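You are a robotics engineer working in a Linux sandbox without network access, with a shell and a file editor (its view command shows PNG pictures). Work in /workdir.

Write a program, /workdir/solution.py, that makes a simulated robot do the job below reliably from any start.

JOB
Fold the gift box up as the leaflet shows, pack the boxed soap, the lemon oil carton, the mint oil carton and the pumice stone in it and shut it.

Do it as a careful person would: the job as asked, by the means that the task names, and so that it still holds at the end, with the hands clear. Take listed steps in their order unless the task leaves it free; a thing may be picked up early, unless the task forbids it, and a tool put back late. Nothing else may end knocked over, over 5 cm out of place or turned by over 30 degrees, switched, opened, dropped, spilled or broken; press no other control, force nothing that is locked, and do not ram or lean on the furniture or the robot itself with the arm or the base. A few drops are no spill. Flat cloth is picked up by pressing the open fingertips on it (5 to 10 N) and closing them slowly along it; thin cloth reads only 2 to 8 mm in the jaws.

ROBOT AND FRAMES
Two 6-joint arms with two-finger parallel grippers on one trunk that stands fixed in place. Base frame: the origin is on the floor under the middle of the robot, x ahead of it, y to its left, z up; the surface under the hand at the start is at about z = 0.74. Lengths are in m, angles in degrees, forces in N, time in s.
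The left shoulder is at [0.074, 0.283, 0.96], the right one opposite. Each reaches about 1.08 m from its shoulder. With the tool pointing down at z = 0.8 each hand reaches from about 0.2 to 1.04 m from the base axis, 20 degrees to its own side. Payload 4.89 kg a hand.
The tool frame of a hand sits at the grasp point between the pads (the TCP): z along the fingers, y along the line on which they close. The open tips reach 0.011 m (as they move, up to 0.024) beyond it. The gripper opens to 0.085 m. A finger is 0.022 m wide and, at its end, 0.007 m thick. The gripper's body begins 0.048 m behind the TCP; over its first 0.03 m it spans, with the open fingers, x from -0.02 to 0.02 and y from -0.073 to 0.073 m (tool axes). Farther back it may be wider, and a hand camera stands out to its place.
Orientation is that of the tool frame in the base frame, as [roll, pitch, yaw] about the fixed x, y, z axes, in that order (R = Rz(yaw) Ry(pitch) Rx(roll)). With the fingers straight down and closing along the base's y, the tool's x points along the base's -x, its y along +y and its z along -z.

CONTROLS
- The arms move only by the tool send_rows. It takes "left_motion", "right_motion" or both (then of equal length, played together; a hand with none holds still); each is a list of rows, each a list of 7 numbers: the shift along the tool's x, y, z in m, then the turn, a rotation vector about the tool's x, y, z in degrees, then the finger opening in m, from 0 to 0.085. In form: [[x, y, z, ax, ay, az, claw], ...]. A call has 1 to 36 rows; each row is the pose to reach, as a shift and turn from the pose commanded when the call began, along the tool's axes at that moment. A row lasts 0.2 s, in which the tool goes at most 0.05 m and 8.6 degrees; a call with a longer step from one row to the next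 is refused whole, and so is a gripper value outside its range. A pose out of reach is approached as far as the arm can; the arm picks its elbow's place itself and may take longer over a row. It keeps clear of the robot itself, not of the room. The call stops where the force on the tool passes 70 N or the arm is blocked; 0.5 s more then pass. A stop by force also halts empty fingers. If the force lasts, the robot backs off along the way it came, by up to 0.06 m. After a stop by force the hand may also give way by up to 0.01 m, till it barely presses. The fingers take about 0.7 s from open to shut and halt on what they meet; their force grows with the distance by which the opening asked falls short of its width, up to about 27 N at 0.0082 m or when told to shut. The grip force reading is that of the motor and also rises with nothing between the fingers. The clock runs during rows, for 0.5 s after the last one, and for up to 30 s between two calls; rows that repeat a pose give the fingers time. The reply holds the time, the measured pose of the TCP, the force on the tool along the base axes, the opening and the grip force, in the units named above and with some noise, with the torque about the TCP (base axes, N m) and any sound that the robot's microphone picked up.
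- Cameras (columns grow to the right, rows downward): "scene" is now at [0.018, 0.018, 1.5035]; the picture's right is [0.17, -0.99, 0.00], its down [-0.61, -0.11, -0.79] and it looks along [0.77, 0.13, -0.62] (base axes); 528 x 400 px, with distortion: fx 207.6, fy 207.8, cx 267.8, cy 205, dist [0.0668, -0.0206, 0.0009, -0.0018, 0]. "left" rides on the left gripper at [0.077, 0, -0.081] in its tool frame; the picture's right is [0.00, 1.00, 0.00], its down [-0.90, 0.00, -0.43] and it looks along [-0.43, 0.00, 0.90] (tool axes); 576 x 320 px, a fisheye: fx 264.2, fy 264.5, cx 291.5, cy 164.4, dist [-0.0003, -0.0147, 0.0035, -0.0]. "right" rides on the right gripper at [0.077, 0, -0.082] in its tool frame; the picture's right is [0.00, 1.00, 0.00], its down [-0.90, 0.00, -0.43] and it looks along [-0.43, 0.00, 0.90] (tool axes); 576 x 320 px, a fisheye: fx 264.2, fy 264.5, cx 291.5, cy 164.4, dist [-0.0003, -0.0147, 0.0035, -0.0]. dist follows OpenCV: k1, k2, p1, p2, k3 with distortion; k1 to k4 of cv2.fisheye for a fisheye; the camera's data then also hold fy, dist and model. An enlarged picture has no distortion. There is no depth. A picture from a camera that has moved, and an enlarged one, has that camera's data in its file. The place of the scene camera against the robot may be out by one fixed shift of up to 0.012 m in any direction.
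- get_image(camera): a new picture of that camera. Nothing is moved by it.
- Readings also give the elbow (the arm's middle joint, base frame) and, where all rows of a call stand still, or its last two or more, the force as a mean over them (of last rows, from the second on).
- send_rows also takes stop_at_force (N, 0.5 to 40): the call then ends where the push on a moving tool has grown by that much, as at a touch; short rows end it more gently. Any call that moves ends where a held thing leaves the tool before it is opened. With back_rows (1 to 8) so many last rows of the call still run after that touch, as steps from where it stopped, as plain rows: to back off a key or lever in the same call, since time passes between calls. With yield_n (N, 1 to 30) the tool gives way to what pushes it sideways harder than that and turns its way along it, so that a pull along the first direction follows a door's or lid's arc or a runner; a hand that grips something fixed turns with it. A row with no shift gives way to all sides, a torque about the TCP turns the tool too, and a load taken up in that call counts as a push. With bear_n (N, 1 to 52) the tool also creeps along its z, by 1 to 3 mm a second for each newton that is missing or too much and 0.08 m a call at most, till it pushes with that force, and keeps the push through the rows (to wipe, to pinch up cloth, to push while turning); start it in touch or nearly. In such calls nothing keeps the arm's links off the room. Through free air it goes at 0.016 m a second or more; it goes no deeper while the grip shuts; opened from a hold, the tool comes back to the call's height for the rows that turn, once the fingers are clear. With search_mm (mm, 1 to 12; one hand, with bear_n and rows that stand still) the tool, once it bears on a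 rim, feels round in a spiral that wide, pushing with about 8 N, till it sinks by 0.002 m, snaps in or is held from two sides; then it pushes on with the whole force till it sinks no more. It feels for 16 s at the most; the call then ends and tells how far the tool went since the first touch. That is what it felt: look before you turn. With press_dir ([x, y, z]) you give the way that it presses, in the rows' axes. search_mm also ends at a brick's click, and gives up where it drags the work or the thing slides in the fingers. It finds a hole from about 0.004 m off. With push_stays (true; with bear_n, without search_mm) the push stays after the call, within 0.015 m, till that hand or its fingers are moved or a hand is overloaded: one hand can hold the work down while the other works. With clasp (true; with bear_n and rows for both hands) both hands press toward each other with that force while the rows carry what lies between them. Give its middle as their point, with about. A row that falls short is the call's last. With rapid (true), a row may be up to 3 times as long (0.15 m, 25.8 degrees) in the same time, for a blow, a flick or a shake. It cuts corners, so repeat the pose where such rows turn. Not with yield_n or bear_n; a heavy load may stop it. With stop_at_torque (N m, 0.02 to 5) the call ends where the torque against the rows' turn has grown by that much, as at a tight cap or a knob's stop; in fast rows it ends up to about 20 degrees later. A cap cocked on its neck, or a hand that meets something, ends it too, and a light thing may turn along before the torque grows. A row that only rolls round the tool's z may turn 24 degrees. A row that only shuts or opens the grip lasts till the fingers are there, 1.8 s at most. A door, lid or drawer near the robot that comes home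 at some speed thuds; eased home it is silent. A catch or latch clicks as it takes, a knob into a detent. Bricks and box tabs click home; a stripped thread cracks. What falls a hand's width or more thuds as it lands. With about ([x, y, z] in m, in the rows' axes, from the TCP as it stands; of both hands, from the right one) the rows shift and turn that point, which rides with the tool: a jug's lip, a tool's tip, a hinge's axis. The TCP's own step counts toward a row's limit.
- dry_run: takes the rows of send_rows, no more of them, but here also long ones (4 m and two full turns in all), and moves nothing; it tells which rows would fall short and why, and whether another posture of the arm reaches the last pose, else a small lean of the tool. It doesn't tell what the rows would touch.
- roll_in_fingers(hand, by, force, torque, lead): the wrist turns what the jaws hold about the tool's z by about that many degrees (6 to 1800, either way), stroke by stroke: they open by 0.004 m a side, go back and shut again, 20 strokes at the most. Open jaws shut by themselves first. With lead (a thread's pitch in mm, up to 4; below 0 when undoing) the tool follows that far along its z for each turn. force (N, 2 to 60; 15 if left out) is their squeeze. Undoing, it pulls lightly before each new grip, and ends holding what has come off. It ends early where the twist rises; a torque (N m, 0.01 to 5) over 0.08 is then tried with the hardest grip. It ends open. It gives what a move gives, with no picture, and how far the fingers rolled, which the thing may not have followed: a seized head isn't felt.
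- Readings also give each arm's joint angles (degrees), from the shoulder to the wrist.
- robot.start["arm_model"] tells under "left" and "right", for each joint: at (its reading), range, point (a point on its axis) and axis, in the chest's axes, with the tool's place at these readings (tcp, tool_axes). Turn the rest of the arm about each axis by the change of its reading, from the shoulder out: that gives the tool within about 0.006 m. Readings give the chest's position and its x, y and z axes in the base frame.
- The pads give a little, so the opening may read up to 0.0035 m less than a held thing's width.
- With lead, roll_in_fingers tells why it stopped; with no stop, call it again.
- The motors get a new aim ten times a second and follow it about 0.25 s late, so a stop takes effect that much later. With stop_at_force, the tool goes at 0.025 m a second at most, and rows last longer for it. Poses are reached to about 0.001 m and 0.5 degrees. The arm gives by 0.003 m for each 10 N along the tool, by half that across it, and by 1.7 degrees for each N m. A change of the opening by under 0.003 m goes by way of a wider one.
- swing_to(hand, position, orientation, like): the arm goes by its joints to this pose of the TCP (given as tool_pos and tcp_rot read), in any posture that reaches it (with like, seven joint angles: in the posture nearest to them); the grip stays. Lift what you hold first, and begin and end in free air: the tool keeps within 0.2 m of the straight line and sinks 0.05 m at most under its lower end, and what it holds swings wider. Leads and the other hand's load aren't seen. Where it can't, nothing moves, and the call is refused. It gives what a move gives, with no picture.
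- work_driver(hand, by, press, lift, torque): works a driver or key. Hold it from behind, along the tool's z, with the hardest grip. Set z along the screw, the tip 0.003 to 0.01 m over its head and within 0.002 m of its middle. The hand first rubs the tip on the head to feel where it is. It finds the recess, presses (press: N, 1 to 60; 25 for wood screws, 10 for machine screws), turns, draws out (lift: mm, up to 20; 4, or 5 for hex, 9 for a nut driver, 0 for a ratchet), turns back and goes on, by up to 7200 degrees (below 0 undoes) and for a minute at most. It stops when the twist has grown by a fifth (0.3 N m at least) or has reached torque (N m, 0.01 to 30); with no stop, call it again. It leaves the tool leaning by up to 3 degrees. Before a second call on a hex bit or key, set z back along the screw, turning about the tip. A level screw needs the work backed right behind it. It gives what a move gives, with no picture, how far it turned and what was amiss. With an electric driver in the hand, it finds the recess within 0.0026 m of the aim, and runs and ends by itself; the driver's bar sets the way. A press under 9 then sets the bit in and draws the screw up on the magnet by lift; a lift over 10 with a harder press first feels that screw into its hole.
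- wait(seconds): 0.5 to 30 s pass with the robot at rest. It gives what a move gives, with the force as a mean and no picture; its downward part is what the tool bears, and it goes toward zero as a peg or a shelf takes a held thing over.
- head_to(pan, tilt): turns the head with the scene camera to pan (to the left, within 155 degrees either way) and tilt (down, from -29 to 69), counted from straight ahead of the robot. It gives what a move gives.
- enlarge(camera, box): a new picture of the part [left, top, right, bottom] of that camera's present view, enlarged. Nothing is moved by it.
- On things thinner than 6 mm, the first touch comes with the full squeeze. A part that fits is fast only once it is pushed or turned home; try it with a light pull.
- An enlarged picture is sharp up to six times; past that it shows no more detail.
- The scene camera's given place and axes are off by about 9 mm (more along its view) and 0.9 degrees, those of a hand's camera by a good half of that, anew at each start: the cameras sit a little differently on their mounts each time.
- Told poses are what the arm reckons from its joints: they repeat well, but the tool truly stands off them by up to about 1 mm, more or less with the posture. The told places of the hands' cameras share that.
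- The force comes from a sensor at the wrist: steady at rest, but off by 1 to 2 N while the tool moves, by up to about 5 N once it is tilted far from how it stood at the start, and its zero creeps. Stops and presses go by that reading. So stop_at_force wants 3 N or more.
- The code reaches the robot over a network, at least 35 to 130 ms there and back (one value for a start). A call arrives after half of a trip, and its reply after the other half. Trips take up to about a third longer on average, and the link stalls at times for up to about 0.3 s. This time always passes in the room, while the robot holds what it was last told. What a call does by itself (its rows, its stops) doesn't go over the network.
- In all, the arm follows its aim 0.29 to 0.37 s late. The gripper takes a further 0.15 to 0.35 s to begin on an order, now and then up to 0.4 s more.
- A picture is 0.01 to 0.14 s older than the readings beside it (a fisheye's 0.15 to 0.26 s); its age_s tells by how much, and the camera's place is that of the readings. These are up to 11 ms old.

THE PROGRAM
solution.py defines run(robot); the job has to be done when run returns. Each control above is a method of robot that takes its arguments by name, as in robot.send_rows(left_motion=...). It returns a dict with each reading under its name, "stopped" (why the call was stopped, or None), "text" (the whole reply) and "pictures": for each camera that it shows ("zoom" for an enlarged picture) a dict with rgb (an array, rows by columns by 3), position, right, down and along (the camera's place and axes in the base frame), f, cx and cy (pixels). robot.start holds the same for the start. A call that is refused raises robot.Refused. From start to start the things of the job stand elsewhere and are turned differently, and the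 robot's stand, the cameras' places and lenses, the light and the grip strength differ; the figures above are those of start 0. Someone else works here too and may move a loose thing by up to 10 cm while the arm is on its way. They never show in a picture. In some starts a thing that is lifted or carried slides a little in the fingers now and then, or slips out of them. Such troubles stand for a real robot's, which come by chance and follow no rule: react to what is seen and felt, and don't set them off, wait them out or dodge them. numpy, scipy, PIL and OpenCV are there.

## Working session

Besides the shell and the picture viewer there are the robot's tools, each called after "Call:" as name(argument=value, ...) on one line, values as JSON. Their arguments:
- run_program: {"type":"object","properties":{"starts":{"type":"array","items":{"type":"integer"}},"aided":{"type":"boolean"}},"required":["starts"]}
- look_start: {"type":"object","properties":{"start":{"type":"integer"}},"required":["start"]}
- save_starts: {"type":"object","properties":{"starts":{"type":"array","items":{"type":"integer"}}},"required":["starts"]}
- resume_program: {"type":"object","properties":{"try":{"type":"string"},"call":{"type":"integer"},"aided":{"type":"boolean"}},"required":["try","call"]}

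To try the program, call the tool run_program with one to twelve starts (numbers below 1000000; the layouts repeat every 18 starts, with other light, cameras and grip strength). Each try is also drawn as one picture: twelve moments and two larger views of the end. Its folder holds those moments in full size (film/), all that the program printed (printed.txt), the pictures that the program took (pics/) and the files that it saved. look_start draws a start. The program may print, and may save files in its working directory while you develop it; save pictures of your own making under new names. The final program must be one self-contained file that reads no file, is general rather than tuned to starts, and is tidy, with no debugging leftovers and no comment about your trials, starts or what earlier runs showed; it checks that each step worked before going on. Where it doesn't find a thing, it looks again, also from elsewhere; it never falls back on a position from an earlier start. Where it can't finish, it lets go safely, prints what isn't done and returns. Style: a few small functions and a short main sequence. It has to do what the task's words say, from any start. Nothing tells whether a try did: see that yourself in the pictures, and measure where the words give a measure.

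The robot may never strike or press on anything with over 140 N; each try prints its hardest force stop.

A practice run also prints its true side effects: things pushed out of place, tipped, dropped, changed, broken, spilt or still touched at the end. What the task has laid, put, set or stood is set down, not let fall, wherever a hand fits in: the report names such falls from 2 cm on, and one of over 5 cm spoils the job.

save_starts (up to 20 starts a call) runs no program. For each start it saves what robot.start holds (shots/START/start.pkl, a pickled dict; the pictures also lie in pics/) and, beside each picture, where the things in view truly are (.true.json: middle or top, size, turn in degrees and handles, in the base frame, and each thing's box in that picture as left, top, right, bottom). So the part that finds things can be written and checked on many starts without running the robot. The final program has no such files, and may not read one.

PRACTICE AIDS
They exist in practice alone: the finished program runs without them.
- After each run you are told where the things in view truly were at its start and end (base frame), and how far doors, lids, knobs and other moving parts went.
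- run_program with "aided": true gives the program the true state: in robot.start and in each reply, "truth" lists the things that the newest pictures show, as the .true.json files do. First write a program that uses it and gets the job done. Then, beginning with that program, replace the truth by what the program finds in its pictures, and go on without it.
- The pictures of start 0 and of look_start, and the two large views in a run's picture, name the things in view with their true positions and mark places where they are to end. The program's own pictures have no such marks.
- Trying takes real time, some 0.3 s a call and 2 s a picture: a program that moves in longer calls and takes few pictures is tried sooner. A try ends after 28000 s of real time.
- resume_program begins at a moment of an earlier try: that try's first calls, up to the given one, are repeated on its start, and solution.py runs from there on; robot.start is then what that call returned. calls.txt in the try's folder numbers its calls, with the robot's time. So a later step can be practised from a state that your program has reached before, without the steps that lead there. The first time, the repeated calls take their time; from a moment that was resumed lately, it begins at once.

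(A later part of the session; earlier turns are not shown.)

```bash
cd /workdir; sort -k3 -n /tmp/mem.txt | tail -2; grep load /tmp/mem.txt | tail -25 | awk '{print $(NF-2)}' | tr '\n' ' '; for s in 10 1 0 13 5; do echo "--- $s"; awk '/== .*roll the/{n++} n==1' runs/047_start$s/log.txt | head -22 | cut -c1-170 | awk '/== /{k++} k==1'; done
```

```text
Mem:            3984        1888        1924          13         398        2095
Mem:            3984        1919        1880          13         412        2065
0.51, 0.58, 0.35, 0.27, 0.23, 0.14, 0.08, 0.12, 0.07, 0.12, 0.07, 0.20, 0.19, 0.11, 0.18, 0.16, 0.15, 0.09, 0.05, 0.11, 0.07, 0.04, 0.02, 0.09, 0.05, --- 10
== #137 real 704 cpu 29 roll the inner wall in 15 left 0 26.6 27.1 to 30 lean 28
     #138 383s n11 r 62.7 47.8 90.3 w0.0 F 0.2 -0.5 -1.4   fro=40 rim=1 ls=82 rs=83 rfe=83
  glance True err 1.1 0.3 -0.3
     #140 387s n10 r 27.1 27.3 13.3 w0.0 F 0.1 -0.4 -1.0   fro=40 rim=1 ls=82 rs=83 lfe=85 rfe=83
     #141 389s n5 r 27.3 27.2 6.6 w0.0 F 2.3 -3.9 13.7   fro=40 rim=1 ls=82 rs=83 lfe=85 rfe=83
     #142 396s n32 l 0.9 -197.0 81.4 w39.9 F -3.8 -0.3 2.4   fro=40 rim=1 inn=1 ls=82 rs=83 lfe=85 rfe=83
     #143 397s n3 l -0.1 -188.5 25.1 w39.9 F -2.9 -0.0 2.8   fro=40 rim=1 inn=1 ls=82 rs=83 lfe=85 rfe=83
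     #144 402s n17 l -0.3 -93.6 67.9 w39.9 F -1.4 -2.5 1.9   fro=88 rim=5 inn=4 ls=81 rs=82 lfe=89 rfe=89
     #145 405s n15 l 0.3 -61.3 51.7 w40.5 F -1.5 -1.8 8.1   fro=92 rim=58 inn=13 ls=81 rs=81 lfe=105 rfe=106
     #146 409s n36 l -0.2 -57.4 33.6 w34.8 F -1.3 -0.1 4.2 stopped in row 16 (left hand): the held thing left the tool; the commanded pose is now the measured one  fro=88
     #147 412s n25 l 0.4 -58.1 18.1 w29.9 F -1.0 2.6 0.1 stopped in row 10 (left hand): the held thing left the tool; the commanded pose is now the measured one  fro=89 r
     #148 413s n16 l 0.3 -59.8 19.1 w39.3 F -1.4 0.9 3.5 stopped in row 4 (left hand): the held thing left the tool; the commanded pose is now the measured one  fro=89 ri
     #149 417s n13 l 0.3 -65.6 16.6 w15.6 F 1.4 8.6 5.1   fro=89 rim=78 inn=90 ls=88 rs=88 lfe=90 rfe=90
     #150 418s n5 l 0.3 -68.5 16.7 w9.2 F -0.6 5.8 6.5   fro=90 rim=72 inn=108 ls=88 rs=88 lfe=90 rfe=90
     #151 422s n5 l 0.4 -68.4 16.4 w29.9 F -0.4 1.0 0.4   fro=90 rim=76 inn=102 ls=88 rs=88 lfe=90 rfe=90
     #152 425s n8 l 0.5 -68.8 51.3 w0.0 F -0.9 0.6 1.0   fro=90 rim=77 inn=102 ls=88 rs=88 lfe=90 rfe=90
     #153 428s n15 l -0.3 -66.9 45.9 w0.0 F -1.8 -0.8 17.3  click, click fro=91 rim=83 inn=96 ls=89 rs=89 lfe=91 rfe=91
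     #154 430s n3 l 0.3 -69.1 93.3 w0.0 F -1.1 0.6 0.4   fro=89 rim=83 inn=96 ls=89 rs=89 lfe=90 rfe=90
     #155 437s n31 l -244.5 -200.7 256.5 w84.8 F -0.6 0.8 1.3   fro=89 rim=83 inn=96 ls=89 rs=89 lfe=90 rfe=90
     #156 440s n13 r 314.9 -24.8 246.4 w85.2 F -0.4 -0.4 -0.9   fro=89 rim=83 inn=96 ls=89 rs=89 lfe=90 rfe=90
  look #159 at 714.0 216.5 -90.2 err 0.0 0.5 -0.2 fit 0.98 fro=87/89 rim=87/83 inn=93/96 ls=90/89 lfe=81/90 lbe=87/85 rs=90/89 rfe=81/90 rbe=84/85
--- 1
== #191 real 810 cpu 45 roll the inner wall in 28 right 0 4.1 24.9 to 120 lean 42
     #192 466s n18 l -25.4 75.9 80.5 w0.0 F 1.1 -1.5 2.0   fro=40 ls=82 rs=82 lfe=83
  glance True err -1.2 -1.3 0.1
     #194 470s n10 l 3.9 25.5 15.5 w0.0 F 1.4 -2.0 2.0   fro=40 rim=1 ls=82 rs=82 lfe=83 rfe=86
     #195 472s n5 l 3.8 25.8 9.6 w0.0 F 1.1 -4.1 14.0   fro=40 rim=1 ls=82 rs=82 lfe=83 rfe=86
     #196 476s n13 r 1.3 -198.2 80.1 w39.6 F 0.2 -2.9 0.1   fro=40 rim=1 inn=1 ls=82 rs=82 lfe=83 rfe=86
     #197 478s n3 r 0.4 -188.0 24.2 w39.6 F 0.2 -2.8 0.2   fro=40 rim=1 inn=1 ls=82 rs=82 lfe=83 rfe=86
     #198 482s n17 r 0.6 -94.0 67.7 w39.6 F -0.4 -4.5 0.2   fro=87 rim=5 inn=4 ls=80 rs=81 lfe=89 rfe=89
     #199 485s n15 r -0.2 -61.7 51.9 w40.0 F 1.5 -2.4 7.0   fro=93 rim=56 inn=13 ls=80 rs=81 lfe=107 rfe=109
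     #200 494s n36 r -0.2 -62.8 16.8 w19.2 F -1.5 6.8 -1.6   fro=88 rim=90 inn=72 ls=91 rs=91 lfe=90 rfe=90
     #201 496s n3 r 0.3 -64.7 16.4 w15.2 F -1.1 7.0 -1.7   fro=89 rim=76 inn=92 ls=90 rs=91 lfe=90 rfe=90
     #202 498s n5 r 0.4 -67.3 16.9 w9.2 F -0.8 4.3 -0.2   fro=90 rim=71 inn=109 ls=89 rs=89 lfe=90 rfe=90
     #203 500s n5 r 0.5 -68.5 16.3 w30.4 F 0.7 0.5 -0.0   fro=90 rim=78 inn=101 ls=89 rs=89 lfe=90 rfe=90
     #204 503s n8 r 0.4 -68.3 52.6 w0.0 F 0.8 -0.6 0.1   fro=89 rim=79 inn=100 ls=89 rs=89 lfe=90 rfe=90
     #205 507s n15 r 0.4 -67.1 45.6 w0.0 F 3.1 -2.3 17.1  click, click fro=91 rim=83 inn=96 ls=89 rs=89 lfe=91 rfe=91
     #206 508s n3 r -0.3 -68.8 91.1 w0.0 F 0.6 -0.5 -0.5   fro=89 rim=84 inn=95 ls=89 rs=89 lfe=90 rfe=90
     #207 511s n12 r 304.7 -85.8 255.8 w84.8 F 0.7 0.5 -0.4   fro=89 rim=84 inn=95 ls=89 rs=89 lfe=90 rfe=90
     #208 516s n19 l -276.8 -152.9 249.6 w85.2 F -0.9 -0.5 -0.5   fro=89 rim=84 inn=95 ls=89 rs=89 lfe=90 rfe=90
  look #211 at 674.0 202.9 -79.6 err -1.0 -2.1 0.4 fit 0.97 fro=87/89 rim=86/84 inn=93/95 ls=89/89 lfe=78/90 lbe=87/85 rs=90/89 rfe=81/90 rbe=87/86
  goal cpu 53 679.3 125.0 0.0 [30. 21. 30. 30. 30. 30. 30. 30. 30.]
  slide right -92.5 0.0 31.1 toward 679.3 125.0 0.0 to 679.3 125.0 0.0
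     #212 530s n21 r -92.8 -19.9 106.2 w24.4 F 0.5 -1.6 0.1   fro=89 rim=84 inn=95 ls=89 rs=89 lfe=90 rfe=90
--- 0
== #137 real 714 cpu 30 roll the inner wall in 16 right 0 -4.1 24.9 to 60 lean 42
     #138 397s n16 l 25.7 75.5 81.0 w0.0 F -1.2 2.1 0.1   fro=41 ls=82 rs=83 rfe=85
  glance True err 0.7 0.6 -0.7
     #140 401s n10 l -4.0 25.5 15.5 w0.0 F -1.5 1.6 0.1   fro=41 rim=1 ls=82 rs=83 lfe=86 rfe=85
     #141 402s n5 l -4.2 25.4 9.5 w0.0 F -4.7 1.7 16.8   fro=41 rim=1 ls=82 rs=83 lfe=86 rfe=85
     #142 406s n12 r 0.0 -196.5 81.1 w40.0 F 2.9 -0.1 0.5   fro=41 rim=1 inn=1 ls=82 rs=83 lfe=86 rfe=85
     #143 407s n3 r 0.2 -188.1 24.6 w40.0 F 3.0 0.1 0.2   fro=41 rim=1 inn=1 ls=82 rs=83 lfe=86 rfe=85
     #144 411s n17 r -0.1 -94.0 67.6 w40.0 F 3.3 -1.5 0.7   fro=88 rim=5 inn=4 ls=82 rs=82 lfe=89 rfe=89
     #145 415s n15 r 0.4 -62.0 50.8 w40.8 F 1.2 -0.6 5.6   fro=92 rim=58 inn=13 ls=81 rs=82 lfe=104 rfe=105
     #146 423s n36 r 0.4 -63.9 16.7 w20.4 F 4.6 6.0 1.0   fro=88 rim=96 inn=62 ls=90 rs=90 lfe=90 rfe=90
     #147 424s n3 r 0.3 -64.4 15.3 w20.4 F 3.0 10.1 -1.5   fro=88 rim=96 inn=63 ls=90 rs=90 lfe=90 rfe=90
     #148 426s n5 r 0.3 -64.9 15.4 w20.0 F 2.4 9.1 -1.1   fro=88 rim=95 inn=64 ls=90 rs=90 lfe=90 rfe=90
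     #149 428s n5 r -0.0 -64.4 16.6 w30.0 F 1.3 1.4 1.8   fro=88 rim=90 inn=58 ls=90 rs=90 lfe=89 rfe=90
     #150 432s n8 r 0.1 -67.9 53.0 w0.0 F 0.0 0.0 1.0   fro=50 rim=69 inn=43 ls=83 rs=84 lfe=86 rfe=85
     #151 436s n15 r 0.1 -66.6 44.9 w0.0 F -2.4 -0.8 16.4   fro=50 rim=73 inn=49 ls=90 rs=90 lfe=92 rfe=90
     #152 437s n3 r -0.1 -68.8 91.4 w0.0 F 0.4 0.5 -0.1   fro=50 rim=55 inn=36 ls=83 rs=84 lfe=86 rfe=85
     #153 440s n11 r 144.2 -280.3 257.4 w85.3 F 2.0 0.4 -0.9   fro=50 rim=55 inn=36 ls=83 rs=84 lfe=86 rfe=85
     #154 444s n17 l -209.1 235.7 249.2 w85.3 F -0.1 0.1 0.6   fro=50 rim=55 inn=36 ls=83 rfe=85
  look #157 at 659.8 221.2 -1.0 err -0.2 0.2 -0.0 fit 0.89 fro=60/50 rim=42/55 inn=46/36 ls=89/83 lfe=57/86 lbe=84/84 rs=83/84 rfe=60/85 rbe=90/86
--- 13
== #139 real 666 cpu 26 roll the inner wall in 29 right 0 39.1 24.9 to 120 lean 42
     #140 399s n17 l 8.6 76.2 82.0 w0.0 F -0.3 -0.0 -0.4   ls=83 rs=82 lfe=86 rfe=87
  glance True err 1.5 -0.4 -0.8
     #142 403s n10 l 38.0 25.7 15.9 w0.0 F -0.2 0.3 -0.7   fro=40 rim=1 ls=83 rs=82 lfe=86 rfe=87
     #143 405s n5 l 38.4 25.8 9.7 w0.0 F -1.8 -3.0 15.4   fro=40 rim=1 ls=83 rs=84 lfe=86 rfe=87
     #144 409s n12 r 0.8 -198.0 81.0 w40.5 F 1.9 -0.9 0.8   fro=40 rim=1 inn=1 ls=83 rs=84 rfe=87
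     #145 410s n3 r 0.7 -189.0 23.7 w40.5 F 2.0 -0.6 1.4   fro=40 rim=1 inn=1 ls=83 rs=84 lfe=86 rfe=87
     #146 414s n17 r 0.6 -94.1 67.1 w40.1 F 2.6 -2.9 0.3   fro=89 rim=5 inn=4 ls=83 rs=84 lfe=90 rfe=90
     #147 418s n15 r 0.2 -61.6 50.8 w40.8 F -0.7 -2.7 4.3   fro=91 rim=61 inn=13 ls=83 rs=84 lfe=100 rfe=101
     #148 426s n36 r -0.2 -64.9 17.9 w19.7 F -1.2 1.5 1.4   fro=88 rim=93 inn=67 ls=90 rs=90 lfe=90 rfe=90
     #149 427s n3 r -0.0 -65.3 16.4 w18.7 F -1.2 6.3 -1.0   fro=88 rim=90 inn=72 ls=90 rs=90 lfe=90 rfe=90
     #150 429s n5 r -0.1 -65.5 16.4 w18.4 F -0.7 5.8 -1.0   fro=88 rim=89 inn=73 ls=90 rs=90 lfe=90 rfe=90
     #151 432s n5 r 0.0 -64.9 17.4 w30.9 F 0.1 -0.2 1.7   fro=87 rim=85 inn=64 ls=90 rs=90 lfe=89 rfe=89
     #152 435s n8 r 0.9 -68.6 52.7 w0.0 F 0.7 -1.0 0.3   fro=51 rim=66 inn=46 ls=84 rs=85 lfe=86 rfe=87
     #153 439s n15 r 0.7 -66.4 45.3 w0.0 F 3.5 -3.2 16.6   fro=51 rim=70 inn=52 ls=90 rs=90 lfe=93 rfe=94
     #154 440s n3 r -0.4 -69.2 90.6 w0.0 F 0.0 -0.2 -0.6   fro=50 rim=55 inn=40 ls=84 rs=85 lfe=86 rfe=87
     #155 443s n12 r 294.6 -114.6 257.4 w85.3 F 2.0 0.1 -1.5   fro=50 rim=55 inn=40 ls=84 rs=84 rfe=87
     #156 448s n18 l -291.3 -121.5 249.6 w85.3 F 0.1 0.5 0.1   fro=50 rim=55 inn=40 ls=84 rs=84 lfe=86 rfe=87
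  look #159 at 684.4 195.2 -74.9 err 0.4 -1.8 -0.9 fit 0.94 fro=50/50 rim=41/55 inn=50/40 ls=83/84 lfe=57/86 lbe=87/83 rs=85/84 rfe=57/87 rbe=87/86
--- 5
== #137 real 669 cpu 29 roll the inner wall in 13 right 0 -35.0 22.3 to 90 lean 28
     #138 399s n11 l -34.4 63.4 90.8 w0.0 F 0.7 0.9 1.2   fro=41 ls=82 rs=83 lfe=87 rfe=85
  glance True err -2.1 1.6 -0.1
     #140 403s n10 l -34.6 22.5 13.1 w0.0 F 1.2 0.9 1.0   fro=41 rim=1 ls=82 rs=83 lfe=87 rfe=85
     #141 405s n5 l -34.6 22.4 7.9 w0.0 F -2.1 0.2 14.4   fro=41 rim=1 ls=82 rs=83 lfe=87 rfe=85
     #142 408s n14 r 0.7 -197.3 80.6 w39.6 F -1.3 -2.6 0.5   fro=41 rim=1 inn=1 ls=82 rs=83 lfe=87 rfe=85
     #143 410s n3 r 0.5 -188.6 24.8 w39.6 F -1.1 -2.1 0.2   fro=41 rim=1 inn=1 ls=82 rs=83 lfe=87 rfe=85
     #144 414s n17 r 0.3 -94.1 68.0 w39.6 F -0.2 -3.8 0.6   fro=89 rim=5 inn=4 ls=82 rs=83 lfe=89 rfe=89
     #145 418s n15 r 0.7 -61.9 51.5 w40.0 F -0.4 -2.6 6.1   fro=92 rim=59 inn=13 ls=82 rs=82 lfe=104 rfe=106
     #146 426s n36 r 1.7 -65.3 18.5 w20.0 F -0.2 -0.3 3.1   fro=88 rim=96 inn=62 ls=90 rs=90 lfe=90 rfe=90
     #147 427s n3 r 1.5 -65.6 16.9 w19.6 F 3.7 5.7 2.1   fro=88 rim=95 inn=64 ls=90 rs=90 lfe=90 rfe=90
     #148 429s n5 r 1.2 -65.6 17.0 w19.6 F 3.4 5.1 2.6   fro=88 rim=94 inn=65 ls=90 rs=90 lfe=90 rfe=90
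     #149 431s n5 r 1.0 -65.4 18.9 w30.0 F 0.9 0.6 2.0   fro=88 rim=91 inn=56 ls=90 rs=90 lfe=90 rfe=90
     #150 435s n8 r 0.5 -68.8 52.7 w0.0 F 0.8 -0.6 1.3   fro=50 rim=69 inn=43 ls=83 rs=84 lfe=87 rfe=85
     #151 438s n15 r 0.4 -66.8 45.3 w0.0 F -4.4 -1.9 16.2   fro=50 rim=74 inn=48 ls=90 rs=90 lfe=96 rfe=92
     #152 440s n3 r -0.2 -69.1 90.6 w0.0 F -0.1 -1.2 -0.7   fro=50 rim=55 inn=36 ls=83 rs=84 lfe=87 rfe=85
     #153 443s n14 r 74.9 -306.4 257.7 w85.2 F -0.1 -0.7 -0.1   fro=50 rim=55 inn=36 ls=83 rs=84 lfe=87 rfe=85
     #154 446s n12 l -212.4 232.5 250.9 w85.2 F 0.1 1.1 0.2   fro=50 rim=55 inn=36 ls=83 rfe=85
  look #157 at 652.5 229.6 -1.2 err -1.5 2.6 -0.2 fit 0.89 fro=62/50 rim=42/55 inn=46/36 ls=84/83 lfe=57/87 lbe=87/84 rs=85/84 rfe=57/85 rbe=87/84
```

```bash
cd /workdir; grep -n "def roll" -A32 dev/ops3.py | cut -c1-220 | head -50
```

```text
50:def roll(A,h):
51-    def pose(v,z,lean,w,edge=0,u=0):
52-        """inner finger's tip edge (0 pad side, 7 back side) at v,z"""
53-        R=down(0,lean,-90); y=rot([1,0,0],lean)@np.array([0,1.,0])
54-        return (np.array([u,v,z])-y*(w/2+edge),R,w)
55-    A.run({h:[((0,-150,45),down(-90,30,-90),40),pose(-150,45,30,40,7)]}); A.show('back',h)
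56-    A.run({h:[pose(-71.6-80*cosd(a)-1.5,1.4+80*sind(a),30,40,7) for a in (35,45,55,65,75,85,92)]},v=8); A.show('up',h)
57-    for th in (15,30,45,60,70,80):
58-        c=np.interp(th,[45,80],[2,-2])
59-        A.run({h:[pose(-71.6+c+39*sind(th)-1.4*cosd(th),44.4+39*cosd(th)+1.4*sind(th),np.interp(th,[15,80],[30,10]),40,7)]},v=4); A.show(str(th),h)
60-    for v,z,lean,o in ((-42,44,8,80),(-42,38,4,80),(-42,32,0,80),(-42,26,0,77),(-43,20,0,75),(-44,15,0,74),(-48,13,0,73),(-52,13,0,73),(-56,14,0,73),(-60,15,0,73),(-64,16,0,73)):
61-        A.run({h:[pose(v,z,lean,v+o)]+[(None,)]*2},v=4); A.show(f'{v} {z}'+' w %.1f f %.1f'%(A.r[h+'_width']*1000,A.r[h+'_finger_force']),h)
62-    A.zoom((0,-50,30),110)
63-    A.run({h:[(None,None,0)]*6}); A.show('shut w %.1f'%(A.r[h+'_width']*1000),h)
64-    A.run({h:[(None,None,30)]*5+[((0,-68,90),None,30)]}); A.show('rel',h); A.zoom((0,-50,30),110)
```

```bash
cd /workdir; for s in 3 9; do echo "--- $s"; awk '/== .*fold the front/{n++} n>=1' runs/047_start$s/log.txt | cut -c1-150 | sed -n '15,42p'; done; grep -h "goal\|slide" runs/047_start3/log.txt runs/047_start9/log.txt | cut -c1-150; grep -n "out of reach" runs/047_start9/calls.txt | head -3; tail -5 runs/047_start9/calls.txt | cut -c1-300
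```

```text
--- 3
     #134 369s n14 l -177.6 -262.5 259.6 w85.3 F 0.9 -0.2 -0.8   fro=41
     #135 373s n13 r 306.2 63.7 246.2 w85.3 F -0.5 0.5 -0.3   fro=40
  look #138 at 757.8 268.1 -104.3 err -0.2 -0.9 -0.3 fit 0.95 fro=41/40 ls=83/81 lfe=81/84 lbe=87/85 rs=79/82 rfe=84/86 rbe=90/86
  goal cpu 32 780.0 350.0 165.0 [26.]
  slide left -92.5 0.0 33.0 toward 760.0 350.0 -150.0 to 760.0 350.0 -150.0
     #139 384s n14 l -92.9 0.6 109.9 w24.5 F 0.5 -0.5 -1.5   fro=40
  glance True err -0.2 -0.9 -0.3
     #141 386s n6 l -93.2 -0.3 32.4 w24.5 F 0.2 -0.8 -0.8   fro=40
     #142 388s n5 l -93.1 -0.3 32.7 w2.8 F 0.5 -0.5 -0.3   fro=40
     #143 392s n17 l -144.6 48.2 32.9 w2.8 F 0.5 -0.8 -0.7   fro=39
     #144 394s n5 l -144.6 48.2 32.9 w23.9 F 0.7 -0.6 -1.4   fro=39
     #145 398s n14 l 91.2 -303.1 256.7 w85.3 F -0.2 0.2 -1.4   fro=39
  look #148 at 758.9 348.2 -149.4 err -2.1 -1.8 0.6 fit 0.95 fro=41/39 ls=83/83 lfe=81/84 lbe=87/85 rs=79/82 rfe=84/86 rbe=90/86
  slide left -92.5 0.0 33.0 toward 780.0 350.0 165.0 to 780.0 350.0 165.0
     #149 408s n34 l -92.3 -0.1 110.2 w24.5 F 0.8 -0.4 -1.1   fro=39
  glance True err -2.1 -1.8 0.6
     #151 410s n6 l -92.8 -0.1 33.1 w24.5 F 0.1 0.5 -1.5   fro=39
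     #152 412s n5 l -92.7 0.0 33.1 w3.1 F 0.4 0.1 -1.1   fro=39
     #153 416s n17 l -83.8 75.5 32.9 w2.8 F 0.3 0.2 -1.7   fro=39
     #154 418s n5 l -83.8 75.5 32.9 w23.9 F 0.3 0.1 -1.7   fro=39
     #155 425s n29 l 277.1 -152.9 257.4 w83.1 F -0.3 0.7 -1.3   fro=39
  look #158 at 778.4 348.6 165.4 err -2.6 -1.4 0.4 fit 0.97 fro=41/39 ls=83/83 lfe=81/84 lbe=87/85 rs=79/82 rfe=84/86 rbe=90/86
== #158 real 723 cpu 37 roll the inner wall in 24 left 0 -4.1 24.9 to 60 lean 42
     #159 429s n16 r 25.4 76.4 79.4 w0.0 F -0.4 0.1 0.3   fro=39 ls=83 rs=82 rfe=86
  glance True err -2.6 -1.4 0.4
     #161 433s n10 r -4.3 25.8 15.6 w0.0 F 0.1 0.0 0.6   fro=39 rim=1 ls=83 rs=82 lfe=84 rfe=86
     #162 435s n5 r -4.8 25.4 10.4 w0.0 F 1.9 3.1 13.1   fro=39 rim=1 ls=83 rs=82 lfe=84 rfe=86
     #163 438s n12 l 0.9 -196.2 80.9 w40.0 F -0.3 1.1 -0.3   fro=39 rim=1 inn=1 ls=83 rs=82 lfe=84 rfe=86
--- 9
     #200 511s n21 l -309.4 -70.1 257.0 w83.2 F 0.1 0.6 0.3   fro=41
     #201 516s n20 r 219.7 -229.0 247.1 w84.8 F -0.5 0.7 -0.8   fro=41
  look #204 at 739.2 -283.9 -101.8 err -0.8 1.1 0.2 fit 0.97 fro=42/41 ls=84/82 lfe=84/85 lbe=84/85 rs=83/81 rfe=81/81 rbe=84/82
  goal cpu 54 647.9 -289.2 -45.0 [20. 20. 13.]
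  slide right -92.5 0.0 33.0 toward 647.9 -289.2 -45.0 to 647.9 -289.2 -45.0
     #205 530s n17 r -92.0 -0.4 108.4 w23.5 F 0.0 -0.2 -0.3   fro=41
  glance True err -0.8 1.1 0.2
     #207 533s n6 r -92.2 -0.3 32.7 w23.5 F 0.1 0.1 0.0   fro=41
     #208 535s n5 r -92.2 -0.3 32.8 w2.8 F 0.4 0.0 0.3   fro=40
     #209 540s n20 r -26.0 -165.2 32.9 w2.8 F -1.0 0.9 2.5   fro=40
     #210 542s n5 r -26.0 -165.2 32.9 w24.1 F 0.0 0.6 0.1   fro=40
     #211 546s n16 r -108.8 -364.2 250.8 w85.1 F -0.1 0.8 -0.7   
!! roll the inner wall in: a pose was out of reach
     #212 548s n5 l -217.8 234.4 269.8 w83.2 F 1.3 1.0 0.5   
     #213 549s n3 r -109.7 -367.9 263.0 w85.1 F -0.1 0.4 -0.7   
!! Stopped: a pose was out of reach.  Not done: roll the inner wall in, fold the left wing, fold the right wing, fold the flap, raise the back wall, p
  goal cpu 17 760.0 275.0 -105.0 [16. 16. 14. 16. 16. 16.]
  slide left -92.5 0.0 33.0 toward 760.0 275.0 -105.0 to 760.0 275.0 -105.0
  goal cpu 32 780.0 350.0 165.0 [26.]
  slide left -92.5 0.0 33.0 toward 760.0 350.0 -150.0 to 760.0 350.0 -150.0
  slide left -92.5 0.0 33.0 toward 780.0 350.0 165.0 to 780.0 350.0 165.0
  goal cpu 16 697.3 -267.8 -45.0 [30. 30. 30. 29. 30. 30. 27. 28. 30.]
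  slide right -112.0 0.0 2.7 toward 693.9 -299.6 -90.0 to 723.8 -316.4 -111.6
  slide right 112.0 0.0 2.7 toward 693.9 -299.6 -90.0 to 695.2 -300.0 -91.3
  slide right -112.0 0.0 2.7 toward 693.9 -299.6 -105.0 to 693.9 -299.6 -105.0
  slide right 112.0 0.0 2.7 toward 697.3 -267.8 -45.0 to 701.2 -280.3 -68.8
  slide right 112.0 0.0 2.7 toward 697.3 -267.8 -45.0 to 703.5 -275.9 -59.7
  slide right 112.0 0.0 2.7 toward 697.3 -267.8 -45.0 to 705.6 -274.9 -57.7
  goal cpu 54 647.9 -289.2 -45.0 [20. 20. 13.]
  slide right -92.5 0.0 33.0 toward 647.9 -289.2 -45.0 to 647.9 -289.2 -45.0
209 539.8 s send_rows
210 542.1 s send_rows
211 546.1 s send_rows
212 547.8 s send_rows
213 549.1 s send_rows
```

```bash
cd /workdir; awk '/== .*left wing/{n++} n>=1' runs/047_start1/log.txt | awk '/== .*raise/{k=1} k||!/^     #/' | grep -v glance | cut -c1-135 | sed 's/stopped in row/row/; s/the force on the tool changed by as much as was asked.*/TOUCH/' | awk '/== .*pack the mint/{s=1} /== .*shut/{s=0} !s||!/^     #/'
```

```text
== #221 real 960 cpu 55 fold the left wing 30 left 0 34.9 188.4 to -120 lean 28
  look #240 at 677.7 122.4 -0.0 err -1.3 -0.6 -0.0 fit 0.96 fro=87/89 rim=86/84 inn=93/95 ls=89/90 lfe=78/90 lbe=87/85 lw=84/88 rs=90/8
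== #240 real 1042 cpu 56 fold the right wing 22 left 1 -20.3 180.0 to 180 lean 28
  look #260 at 675.0 122.9 0.2 err -2.0 -1.1 0.2 fit 0.95 fro=87/89 rim=86/84 inn=93/95 ls=89/89 lfe=78/90 lbe=87/85 lw=84/88 rs=90/89 
== #260 real 1125 cpu 59 fold the flap 30 left 0 0.0 189.7 to -90 lean 28
  look #278 at 675.3 120.0 -0.0 err -1.7 -1.0 -0.0 fit 0.95 fro=87/89 rim=86/84 inn=93/95 fla=49/49 ls=89/89 lfe=78/90 lbe=87/85 lw=84/
== #278 real 1173 cpu 60 raise the back wall 30 left 0 50.0 -59.8 to -90 lean 42
     #279 690s n10 r 49.4 -119.1 123.1 w0.0 F 1.4 0.2 -0.9   bac=-0
     #281 694s n10 r 50.5 -59.2 59.8 w0.0 F 1.5 0.1 -0.6   bac=-0
     #282 696s n5 r 50.6 -59.0 52.9 w0.0 F -2.1 -1.1 13.5   bac=-0
     #283 700s n13 l -87.9 244.6 66.2 w30.0 F -2.9 0.8 1.8   
     #284 702s n3 l -88.5 194.1 15.8 w30.0 F -2.7 1.4 1.3   bac=-0
     #285 704s n5 l -88.0 193.7 15.5 w2.9 F -2.1 -0.0 1.5   bac=-0
     #286 708s n18 l -88.3 57.5 124.8 w2.9 F -0.1 1.8 0.2   
     #288 715s n7 l -88.4 129.9 109.9 w3.2 F 0.6 -0.8 -0.7   bac=53
     #289 718s n5 l -88.3 130.2 110.6 w30.0 F 0.3 -0.1 -0.5   bac=39
     #290 719s n3 l -89.1 119.4 168.6 w30.0 F -0.5 0.5 -0.9   
     #291 721s n9 l -167.7 267.2 258.3 w85.2 F -1.4 1.3 0.1   bac=39
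     #292 724s n11 r -64.9 -307.8 247.9 w85.2 F 0.0 -0.8 -0.5   
  look #295 at 674.0 112.5 0.9 err -2.0 -0.5 -0.1 fit 0.95 fro=87/89 rim=86/85 inn=93/94 bac=36/39 fla=49/49 ls=89/89 lfe=78/90 lbe=87/
== #295 real 1234 cpu 62 pack the boxed soap 30 right 0 
     #296 730s n19 r 92.6 -189.9 94.5 w72.4 F 0.5 -0.9 -0.3   
  good boxed soap right True 0.67 err -0.6 3.7 0.0 z 9.0
     #298 732s n4 r 94.8 -185.3 45.8 w72.4 F 0.5 -0.2 0.1   
     #299 734s n4 r 95.0 -185.0 21.7 w72.4 F 0.3 -0.5 -0.6   
     #300 736s n5 r 95.1 -185.2 22.0 w46.0 F 0.4 -1.4 0.4   
     #301 738s n5 r 92.4 -184.8 84.7 w46.0 F 0.9 -0.3 -1.5   
     #302 740s n8 r -38.6 -19.3 80.1 w46.0 F -0.1 -0.8 -1.5   
     #304 741s n1 r -38.6 -19.2 67.5 w46.0 F 0.3 -0.6 -1.1   
     #305 745s n11 r -38.7 -19.1 10.9 w46.0 F 1.0 -0.1 0.5 row 11 (right hand): the force on the tool changed by as much as 
     #306 747s n5 r -38.7 -19.1 10.9 w53.2 F 0.7 0.0 0.3   
     #307 749s n7 r -38.5 -19.0 93.6 w53.2 F 0.6 0.1 -0.3   
     #308 754s n21 r -73.8 -308.9 261.3 w84.0 F -0.1 -0.8 -0.4   
  look #311 at 674.5 111.9 1.0 err -1.5 -1.1 -0.0 fit 0.97 fro=87/89 rim=86/85 inn=93/94 bac=36/36 fla=49/49 ls=89/89 lfe=78/90 lbe=87/
== #311 real 1278 cpu 63 pack the lemon oil carton 30 right 0 
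     #312 762s n32 r 75.0 -303.4 104.9 w56.0 F -0.1 -1.0 -0.1   
  good lemon oil carton right True 0.79 err 3.9 0.7 0.0 z 9.0
     #314 764s n4 r 81.7 -300.8 50.0 w56.0 F -0.5 -0.4 0.5   
     #315 766s n5 r 82.0 -301.0 26.0 w56.0 F -0.3 -0.5 0.1   
     #316 768s n5 r 82.1 -301.5 26.1 w30.0 F -0.5 -0.9 0.6   
     #317 770s n5 r 81.7 -301.4 91.5 w30.0 F -0.4 -0.8 -0.8   
     #318 774s n36 r 44.7 -202.2 89.8 w17.9 F -0.4 0.3 -0.4 row 15 (right hand): the held thing left the tool; the commanded
!! pack the lemon oil carton: row 15 (right hand): the held thing left the tool; the commanded pose is now the measured one
     #319 775s n3 l -162.7 275.7 270.1 w85.2 F -1.1 1.8 0.1   
     #320 780s n21 r -73.8 -307.4 257.4 w85.2 F 0.3 -0.0 0.3   
  look #323 at 674.6 112.2 1.0 err -1.4 -0.8 -0.0 fit 0.97 fro=87/89 rim=86/85 inn=93/94 bac=36/36 fla=49/49 ls=89/89 lfe=78/90 lbe=87/
== #323 real 1309 cpu 65 pack the lemon oil carton 30 right 0 
     #324 784s n9 r 81.2 -303.8 104.9 w56.4 F -0.0 -0.3 -0.1   
  good lemon oil carton right False 0.41 err 21.9 -59.3 -52.0 z 9.0
     #326 787s n9 r -74.3 -309.1 261.3 w85.2 F 0.4 -0.4 -0.7   
  good lemon oil carton scene True 0.81 err -3.1 -0.3 0.0 z 9.0
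     #328 795s n25 r 57.4 -242.0 104.6 w56.4 F -0.7 -0.4 0.0   
  good lemon oil carton right True 0.78 err 1.9 3.2 0.0 z 9.0
     #330 797s n4 r 62.3 -239.0 50.3 w56.4 F -0.3 -1.1 0.4   
     #331 799s n5 r 62.6 -239.1 26.0 w56.4 F -1.0 -0.7 0.2   
     #332 801s n5 r 62.6 -239.1 26.1 w30.0 F -1.0 -0.6 0.4   
     #333 803s n5 r 62.7 -239.1 91.4 w30.0 F -0.6 -0.5 -1.2   
     #334 810s n33 r -41.5 33.8 87.3 w30.0 F -0.9 -0.5 -0.8   
     #336 811s n1 r -41.4 34.2 75.7 w30.0 F -0.2 -0.3 0.0   
     #337 814s n11 r -41.1 34.2 22.0 w30.0 F -0.1 -0.4 0.6 row 11 (right hand): the force on the tool changed by as much as 
     #338 816s n5 r -41.1 34.2 22.0 w36.8 F -0.5 -0.6 0.1   
     #339 819s n7 r -40.7 34.2 103.9 w36.8 F -0.8 -1.0 -0.2   
     #340 824s n22 r -73.1 -308.0 258.1 w85.2 F -0.0 -0.2 -0.5   
  look #343 at 674.5 112.0 1.0 err -1.5 -1.0 -0.0 fit 0.97 fro=87/89 rim=86/85 inn=93/94 bac=36/36 fla=49/49 ls=89/89 lfe=78/90 lbe=87/
== #343 real 1373 cpu 68 pack the mint oil carton 30 right 0 
  good mint oil carton right True 0.73 err 2.9 0.7 1.0 z 9.0
  look #360 at 674.6 111.9 1.0 err -1.4 -1.1 -0.0 fit 0.96 fro=87/89 rim=86/85 inn=93/94 bac=36/36 fla=49/49 ls=89/89 lfe=78/90 lbe=87/
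== #360 real 1436 cpu 70 pack the pumice stone 30 right 0 
  good pumice stone right True 0.58 err -1.6 -4.8 10.0 z 9.0
  good pumice stone right True 0.53 err -2.6 -5.8 10.0 z 9.0
  look #378 at 674.6 111.8 1.0 err -1.4 -1.2 0.0 fit 0.96 fro=87/89 rim=86/85 inn=93/94 bac=36/36 fla=49/49 ls=89/89 lfe=78/90 lbe=87/8
== #378 real 1490 cpu 72 shut the box 30 left 0 0.0 -83.0 to -90 lean 35
     #379 900s n10 r -0.1 -116.2 96.5 w0.0 F 1.3 0.3 -0.2   bac=36
     #380 903s n13 l -0.3 303.9 122.5 w69.9 F -4.0 1.5 2.1   lid=-1 fla=49
     #382 905s n5 r 0.2 -83.2 31.8 w0.0 F 1.6 -0.2 -0.6   lid=-1 fla=49
     #383 906s n3 l 0.6 300.3 70.0 w69.9 F -3.1 1.6 1.9   lid=-1 fla=49
     #384 914s n36 l 0.4 72.1 79.3 w70.5 F -3.5 3.2 3.6   bac=91 lid=21
     #385 917s n8 l -0.1 44.1 55.9 w69.9 F -2.5 3.3 2.0   bac=91 lid=61 fla=49
     #386 919s n7 r -0.1 -120.1 124.7 w0.0 F 0.4 -0.2 -0.2   bac=91 lid=60 fla=49
     #387 920s n4 l 0.3 37.1 55.8 w69.9 F -2.5 2.9 2.5   bac=91 lid=61 fla=49
     #388 922s n2 r -0.2 -92.3 125.1 w0.0 F 0.5 -0.7 -0.4   bac=91 lid=61 fla=49
     #389 926s n21 r 0.6 -69.9 83.2 w0.0 F 0.6 -5.3 1.9   bac=85 lid=67 fla=96
     #390 928s n5 l 0.5 38.0 54.2 w68.4 F -3.8 4.9 2.3 r 0.5 -72.3 74.6 w0.0 F 0.3 -3.8 0.4   bac=85 lid=71 fla=97
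     #391 930s n5 l 0.6 38.2 51.3 w65.3 F -1.1 4.9 1.3 r 0.4 -74.7 63.1 w0.0 F 0.2 -4.6 0.5   bac=85 lid=76 fla=98
     #392 931s n5 l 0.6 38.1 50.1 w77.6 F -2.2 1.5 1.6 r 0.1 -75.7 59.5 w0.0 F 0.9 -1.8 0.2 row 3 (left hand): the held thin
     #393 933s n4 l 0.7 39.9 49.4 w62.4 F -1.3 8.1 4.3 r 0.6 -76.1 56.3 w0.0 F -0.3 -7.0 5.9   bac=90 lid=74 fla=93
     #394 934s n3 l 1.0 38.4 50.1 w64.0 F -4.7 10.3 10.4 r 0.9 -77.1 51.4 w0.0 F 1.4 -6.5 5.0   bac=91 lid=74 fla=93
     #395 936s n1 l 1.3 38.1 51.5 w64.0 F -4.8 10.1 15.2   bac=91 lid=74 fla=94
     #396 938s n2 r -0.3 -106.5 69.9 w0.0 F 0.5 -0.2 -0.3   bac=91 lid=74 fla=94
     #397 939s n2 l 1.6 35.4 51.3 w64.7 F -2.4 3.0 21.6   bac=86 lid=80 fla=87
     #398 941s n4 r 0.5 -77.3 53.3 w0.0 F -0.4 -7.1 6.6   bac=85 lid=80 fla=87
     #399 945s n20 r 1.1 -76.8 44.9 w0.0 F 0.3 -8.2 7.9   bac=88 lid=81 fla=96
     #400 947s n4 r -1.3 -73.7 101.7 w0.0 F 0.5 -0.4 -1.2   bac=91 lid=84 fla=95
     #401 950s n9 l 0.1 73.1 116.8 w69.9 F -0.6 0.6 -0.1   bac=86 lid=88 fla=90
     #402 954s n17 l -161.3 274.7 265.7 w85.2 F -1.6 1.6 0.1   lid=88 fla=90
     #403 957s n11 r -74.7 -307.0 257.7 w85.2 F 0.3 -0.1 -0.4   bac=86 fla=90
  look #406 at 674.8 101.8 0.2 err -1.2 -1.2 -0.8 fit 0.96 fro=87/89 rim=86/87 inn=93/92 bac=86/86 lid=88/88 fla=86/90 ls=89/89 lfe=78/
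!! The box is folded, packed and shut.
```

```bash
cd /workdir; awk '/== .*roll the/{n++} n==1' runs/047_start3/log.txt | cut -c1-130 | sed -n '6,14p'; awk '/== .*shut the/{n++} n==1' runs/047_start10/log.txt | cut -c1-150 | sed 's/stopped in row/row/'; grep "good\|!!" runs/047_start10/log.txt | tail -7
```

```text
     #163 438s n12 l 0.9 -196.2 80.9 w40.0 F -0.3 1.1 -0.3   fro=39 rim=1 inn=1 ls=83 rs=82 lfe=84 rfe=86
     #164 439s n3 l 0.4 -188.6 24.8 w40.0 F -0.2 0.6 -0.1   fro=39 rim=1 inn=1 ls=83 rs=82 lfe=84 rfe=86
     #165 444s n17 l 0.6 -93.6 67.9 w39.7 F -0.5 -1.5 -1.5   fro=90 rim=5 inn=4 ls=82 rs=82 lfe=90 rfe=90
     #166 447s n15 l -0.5 -61.8 51.5 w40.3 F -1.6 -0.4 4.7   fro=92 rim=59 inn=13 ls=81 rs=82 lfe=106 rfe=106
     #167 455s n36 l -0.8 -65.7 18.1 w20.5 F -1.5 -0.8 1.7   fro=89 rim=97 inn=61 ls=90 rs=90 lfe=90 rfe=90
     #168 456s n3 l -0.4 -66.6 16.8 w19.2 F -2.3 1.2 0.7   fro=88 rim=92 inn=67 ls=90 rs=90 lfe=90 rfe=90
     #169 458s n5 l -0.3 -67.1 16.9 w18.9 F -2.5 1.4 0.8   fro=88 rim=89 inn=72 ls=90 rs=90 lfe=90 rfe=90
     #170 461s n5 l 0.1 -67.0 17.2 w30.4 F 0.0 1.7 0.3   fro=87 rim=84 inn=66 ls=89 rs=89 lfe=89 rfe=89
     #171 464s n8 l 0.6 -67.3 53.4 w0.0 F 0.8 0.2 1.0   fro=52 rim=65 inn=47 ls=84 rs=84 lfe=84 rfe=86
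== #309 real 1369 cpu 52 shut the box 9 left 0 0.0 -83.0 to -90 lean 35
     #310 790s n10 r -0.7 -116.4 97.1 w0.0 F -0.3 0.6 -1.1   bac=36
     #311 795s n13 l -0.2 304.2 122.6 w70.4 F 4.2 2.0 0.3   lid=-1 fla=49
  glance True err -0.7 1.3 -0.6
     #313 797s n5 r 0.4 -83.1 31.3 w0.0 F 0.1 -1.6 -2.0   lid=-1 fla=49
     #314 799s n3 l -0.7 299.1 71.0 w70.4 F 3.6 2.0 0.6   lid=-1 fla=49
     #315 807s n36 l -0.9 70.9 80.0 w70.4 F 5.4 3.4 2.4   bac=91 lid=21
     #316 809s n8 l -0.8 43.2 56.6 w70.4 F 3.2 2.5 1.4   bac=91 lid=60 fla=49
     #317 811s n7 r -0.6 -120.3 125.0 w0.0 F 1.2 0.1 -2.4   bac=91 lid=60 fla=49
     #318 812s n4 l -0.7 36.6 56.1 w70.4 F 2.3 3.1 1.5   bac=91 lid=61 fla=49
     #319 814s n2 r -0.4 -91.6 126.5 w0.0 F 0.9 -0.1 -0.8   bac=91 lid=61 fla=49
     #320 818s n21 r 0.8 -69.6 83.3 w0.0 F -0.5 -5.3 0.6   bac=86 lid=66 fla=100
     #321 820s n5 l -0.8 38.0 54.5 w68.0 F 2.0 4.3 1.6 r 0.3 -71.8 73.4 w0.0 F 1.4 -3.3 -0.2   bac=85 lid=72 fla=100
     #322 823s n5 l -0.9 38.2 51.6 w64.4 F 2.1 2.4 1.1 r 0.7 -74.8 64.0 w0.0 F 0.5 -3.0 -0.1 row 5 (left hand): the held thing left the too
     #323 824s n1 l -0.2 37.8 50.5 w64.4 F -0.2 5.5 2.7 r 0.7 -73.9 63.7 w0.0 F 2.7 -4.7 0.3   bac=85 lid=77 fla=101
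     #324 826s n5 l -0.0 38.7 49.3 w62.1 F 1.1 5.1 2.1 r 0.6 -75.2 53.5 w0.0 F 0.4 -3.4 -0.3   bac=90 lid=76 fla=101
     #325 828s n3 l 0.0 37.4 46.8 w62.1 F 0.7 5.7 3.7 r 0.3 -76.3 46.7 w0.0 F -0.3 -4.1 -0.3   bac=91 lid=78 fla=101
     #326 829s n1 l 0.4 37.3 46.3 w62.1 F 0.5 5.0 6.4   bac=90 lid=81 fla=101
     #327 830s n2 r -0.3 -106.0 69.8 w0.0 F 1.1 0.9 -1.1   bac=90 lid=82 fla=95
     #328 831s n2 l 0.7 35.2 41.8 w61.2 F 0.4 1.4 2.5   bac=91 lid=88 fla=92
     #329 833s n4 r 0.1 -74.9 49.6 w0.0 F 1.4 0.2 -0.6   bac=90 lid=89 fla=91
     #330 837s n20 r 0.3 -75.1 45.7 w0.0 F -1.3 -0.3 9.3   bac=90 lid=89 fla=91
     #331 839s n4 r 0.1 -75.1 101.4 w0.0 F 1.0 0.3 -1.2   bac=90 lid=89 fla=91
     #332 842s n9 l 0.0 72.3 117.6 w70.4 F 0.6 0.3 0.1   bac=87 lid=92 fla=87
     #333 846s n16 l -183.7 260.1 265.3 w84.3 F 1.0 1.2 1.2   lid=92 fla=87
     #334 849s n11 r -47.6 -313.2 256.2 w84.8 F 0.6 0.4 -0.5   bac=87 fla=87
  look #337 at 704.3 177.0 1.0 err -0.7 1.0 -0.0 fit 0.99 fro=87/89 rim=87/93 inn=93/86 bac=87/87 lid=92/92 fla=86/87 ls=90/90 lfe=81/90 lbe=87/89 lw=
!! The box is folded, packed and shut.
  good mint oil carton scene True 0.85 err -4.5 1.4 0.0 z 9.0
  good pumice stone scene True 0.65 err -5.0 -0.1 1.0 z 9.0
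  good boxed soap right True 0.55 err 2.5 1.4 -1.0 z 9.0
  good lemon oil carton right True 0.75 err 2.5 -3.6 -1.0 z 9.0
  good mint oil carton right True 0.65 err -1.0 0.4 2.0 z 9.0
  good pumice stone right True 0.67 err 1.5 -2.6 11.0 z 9.0
!! The box is folded, packed and shut.
```

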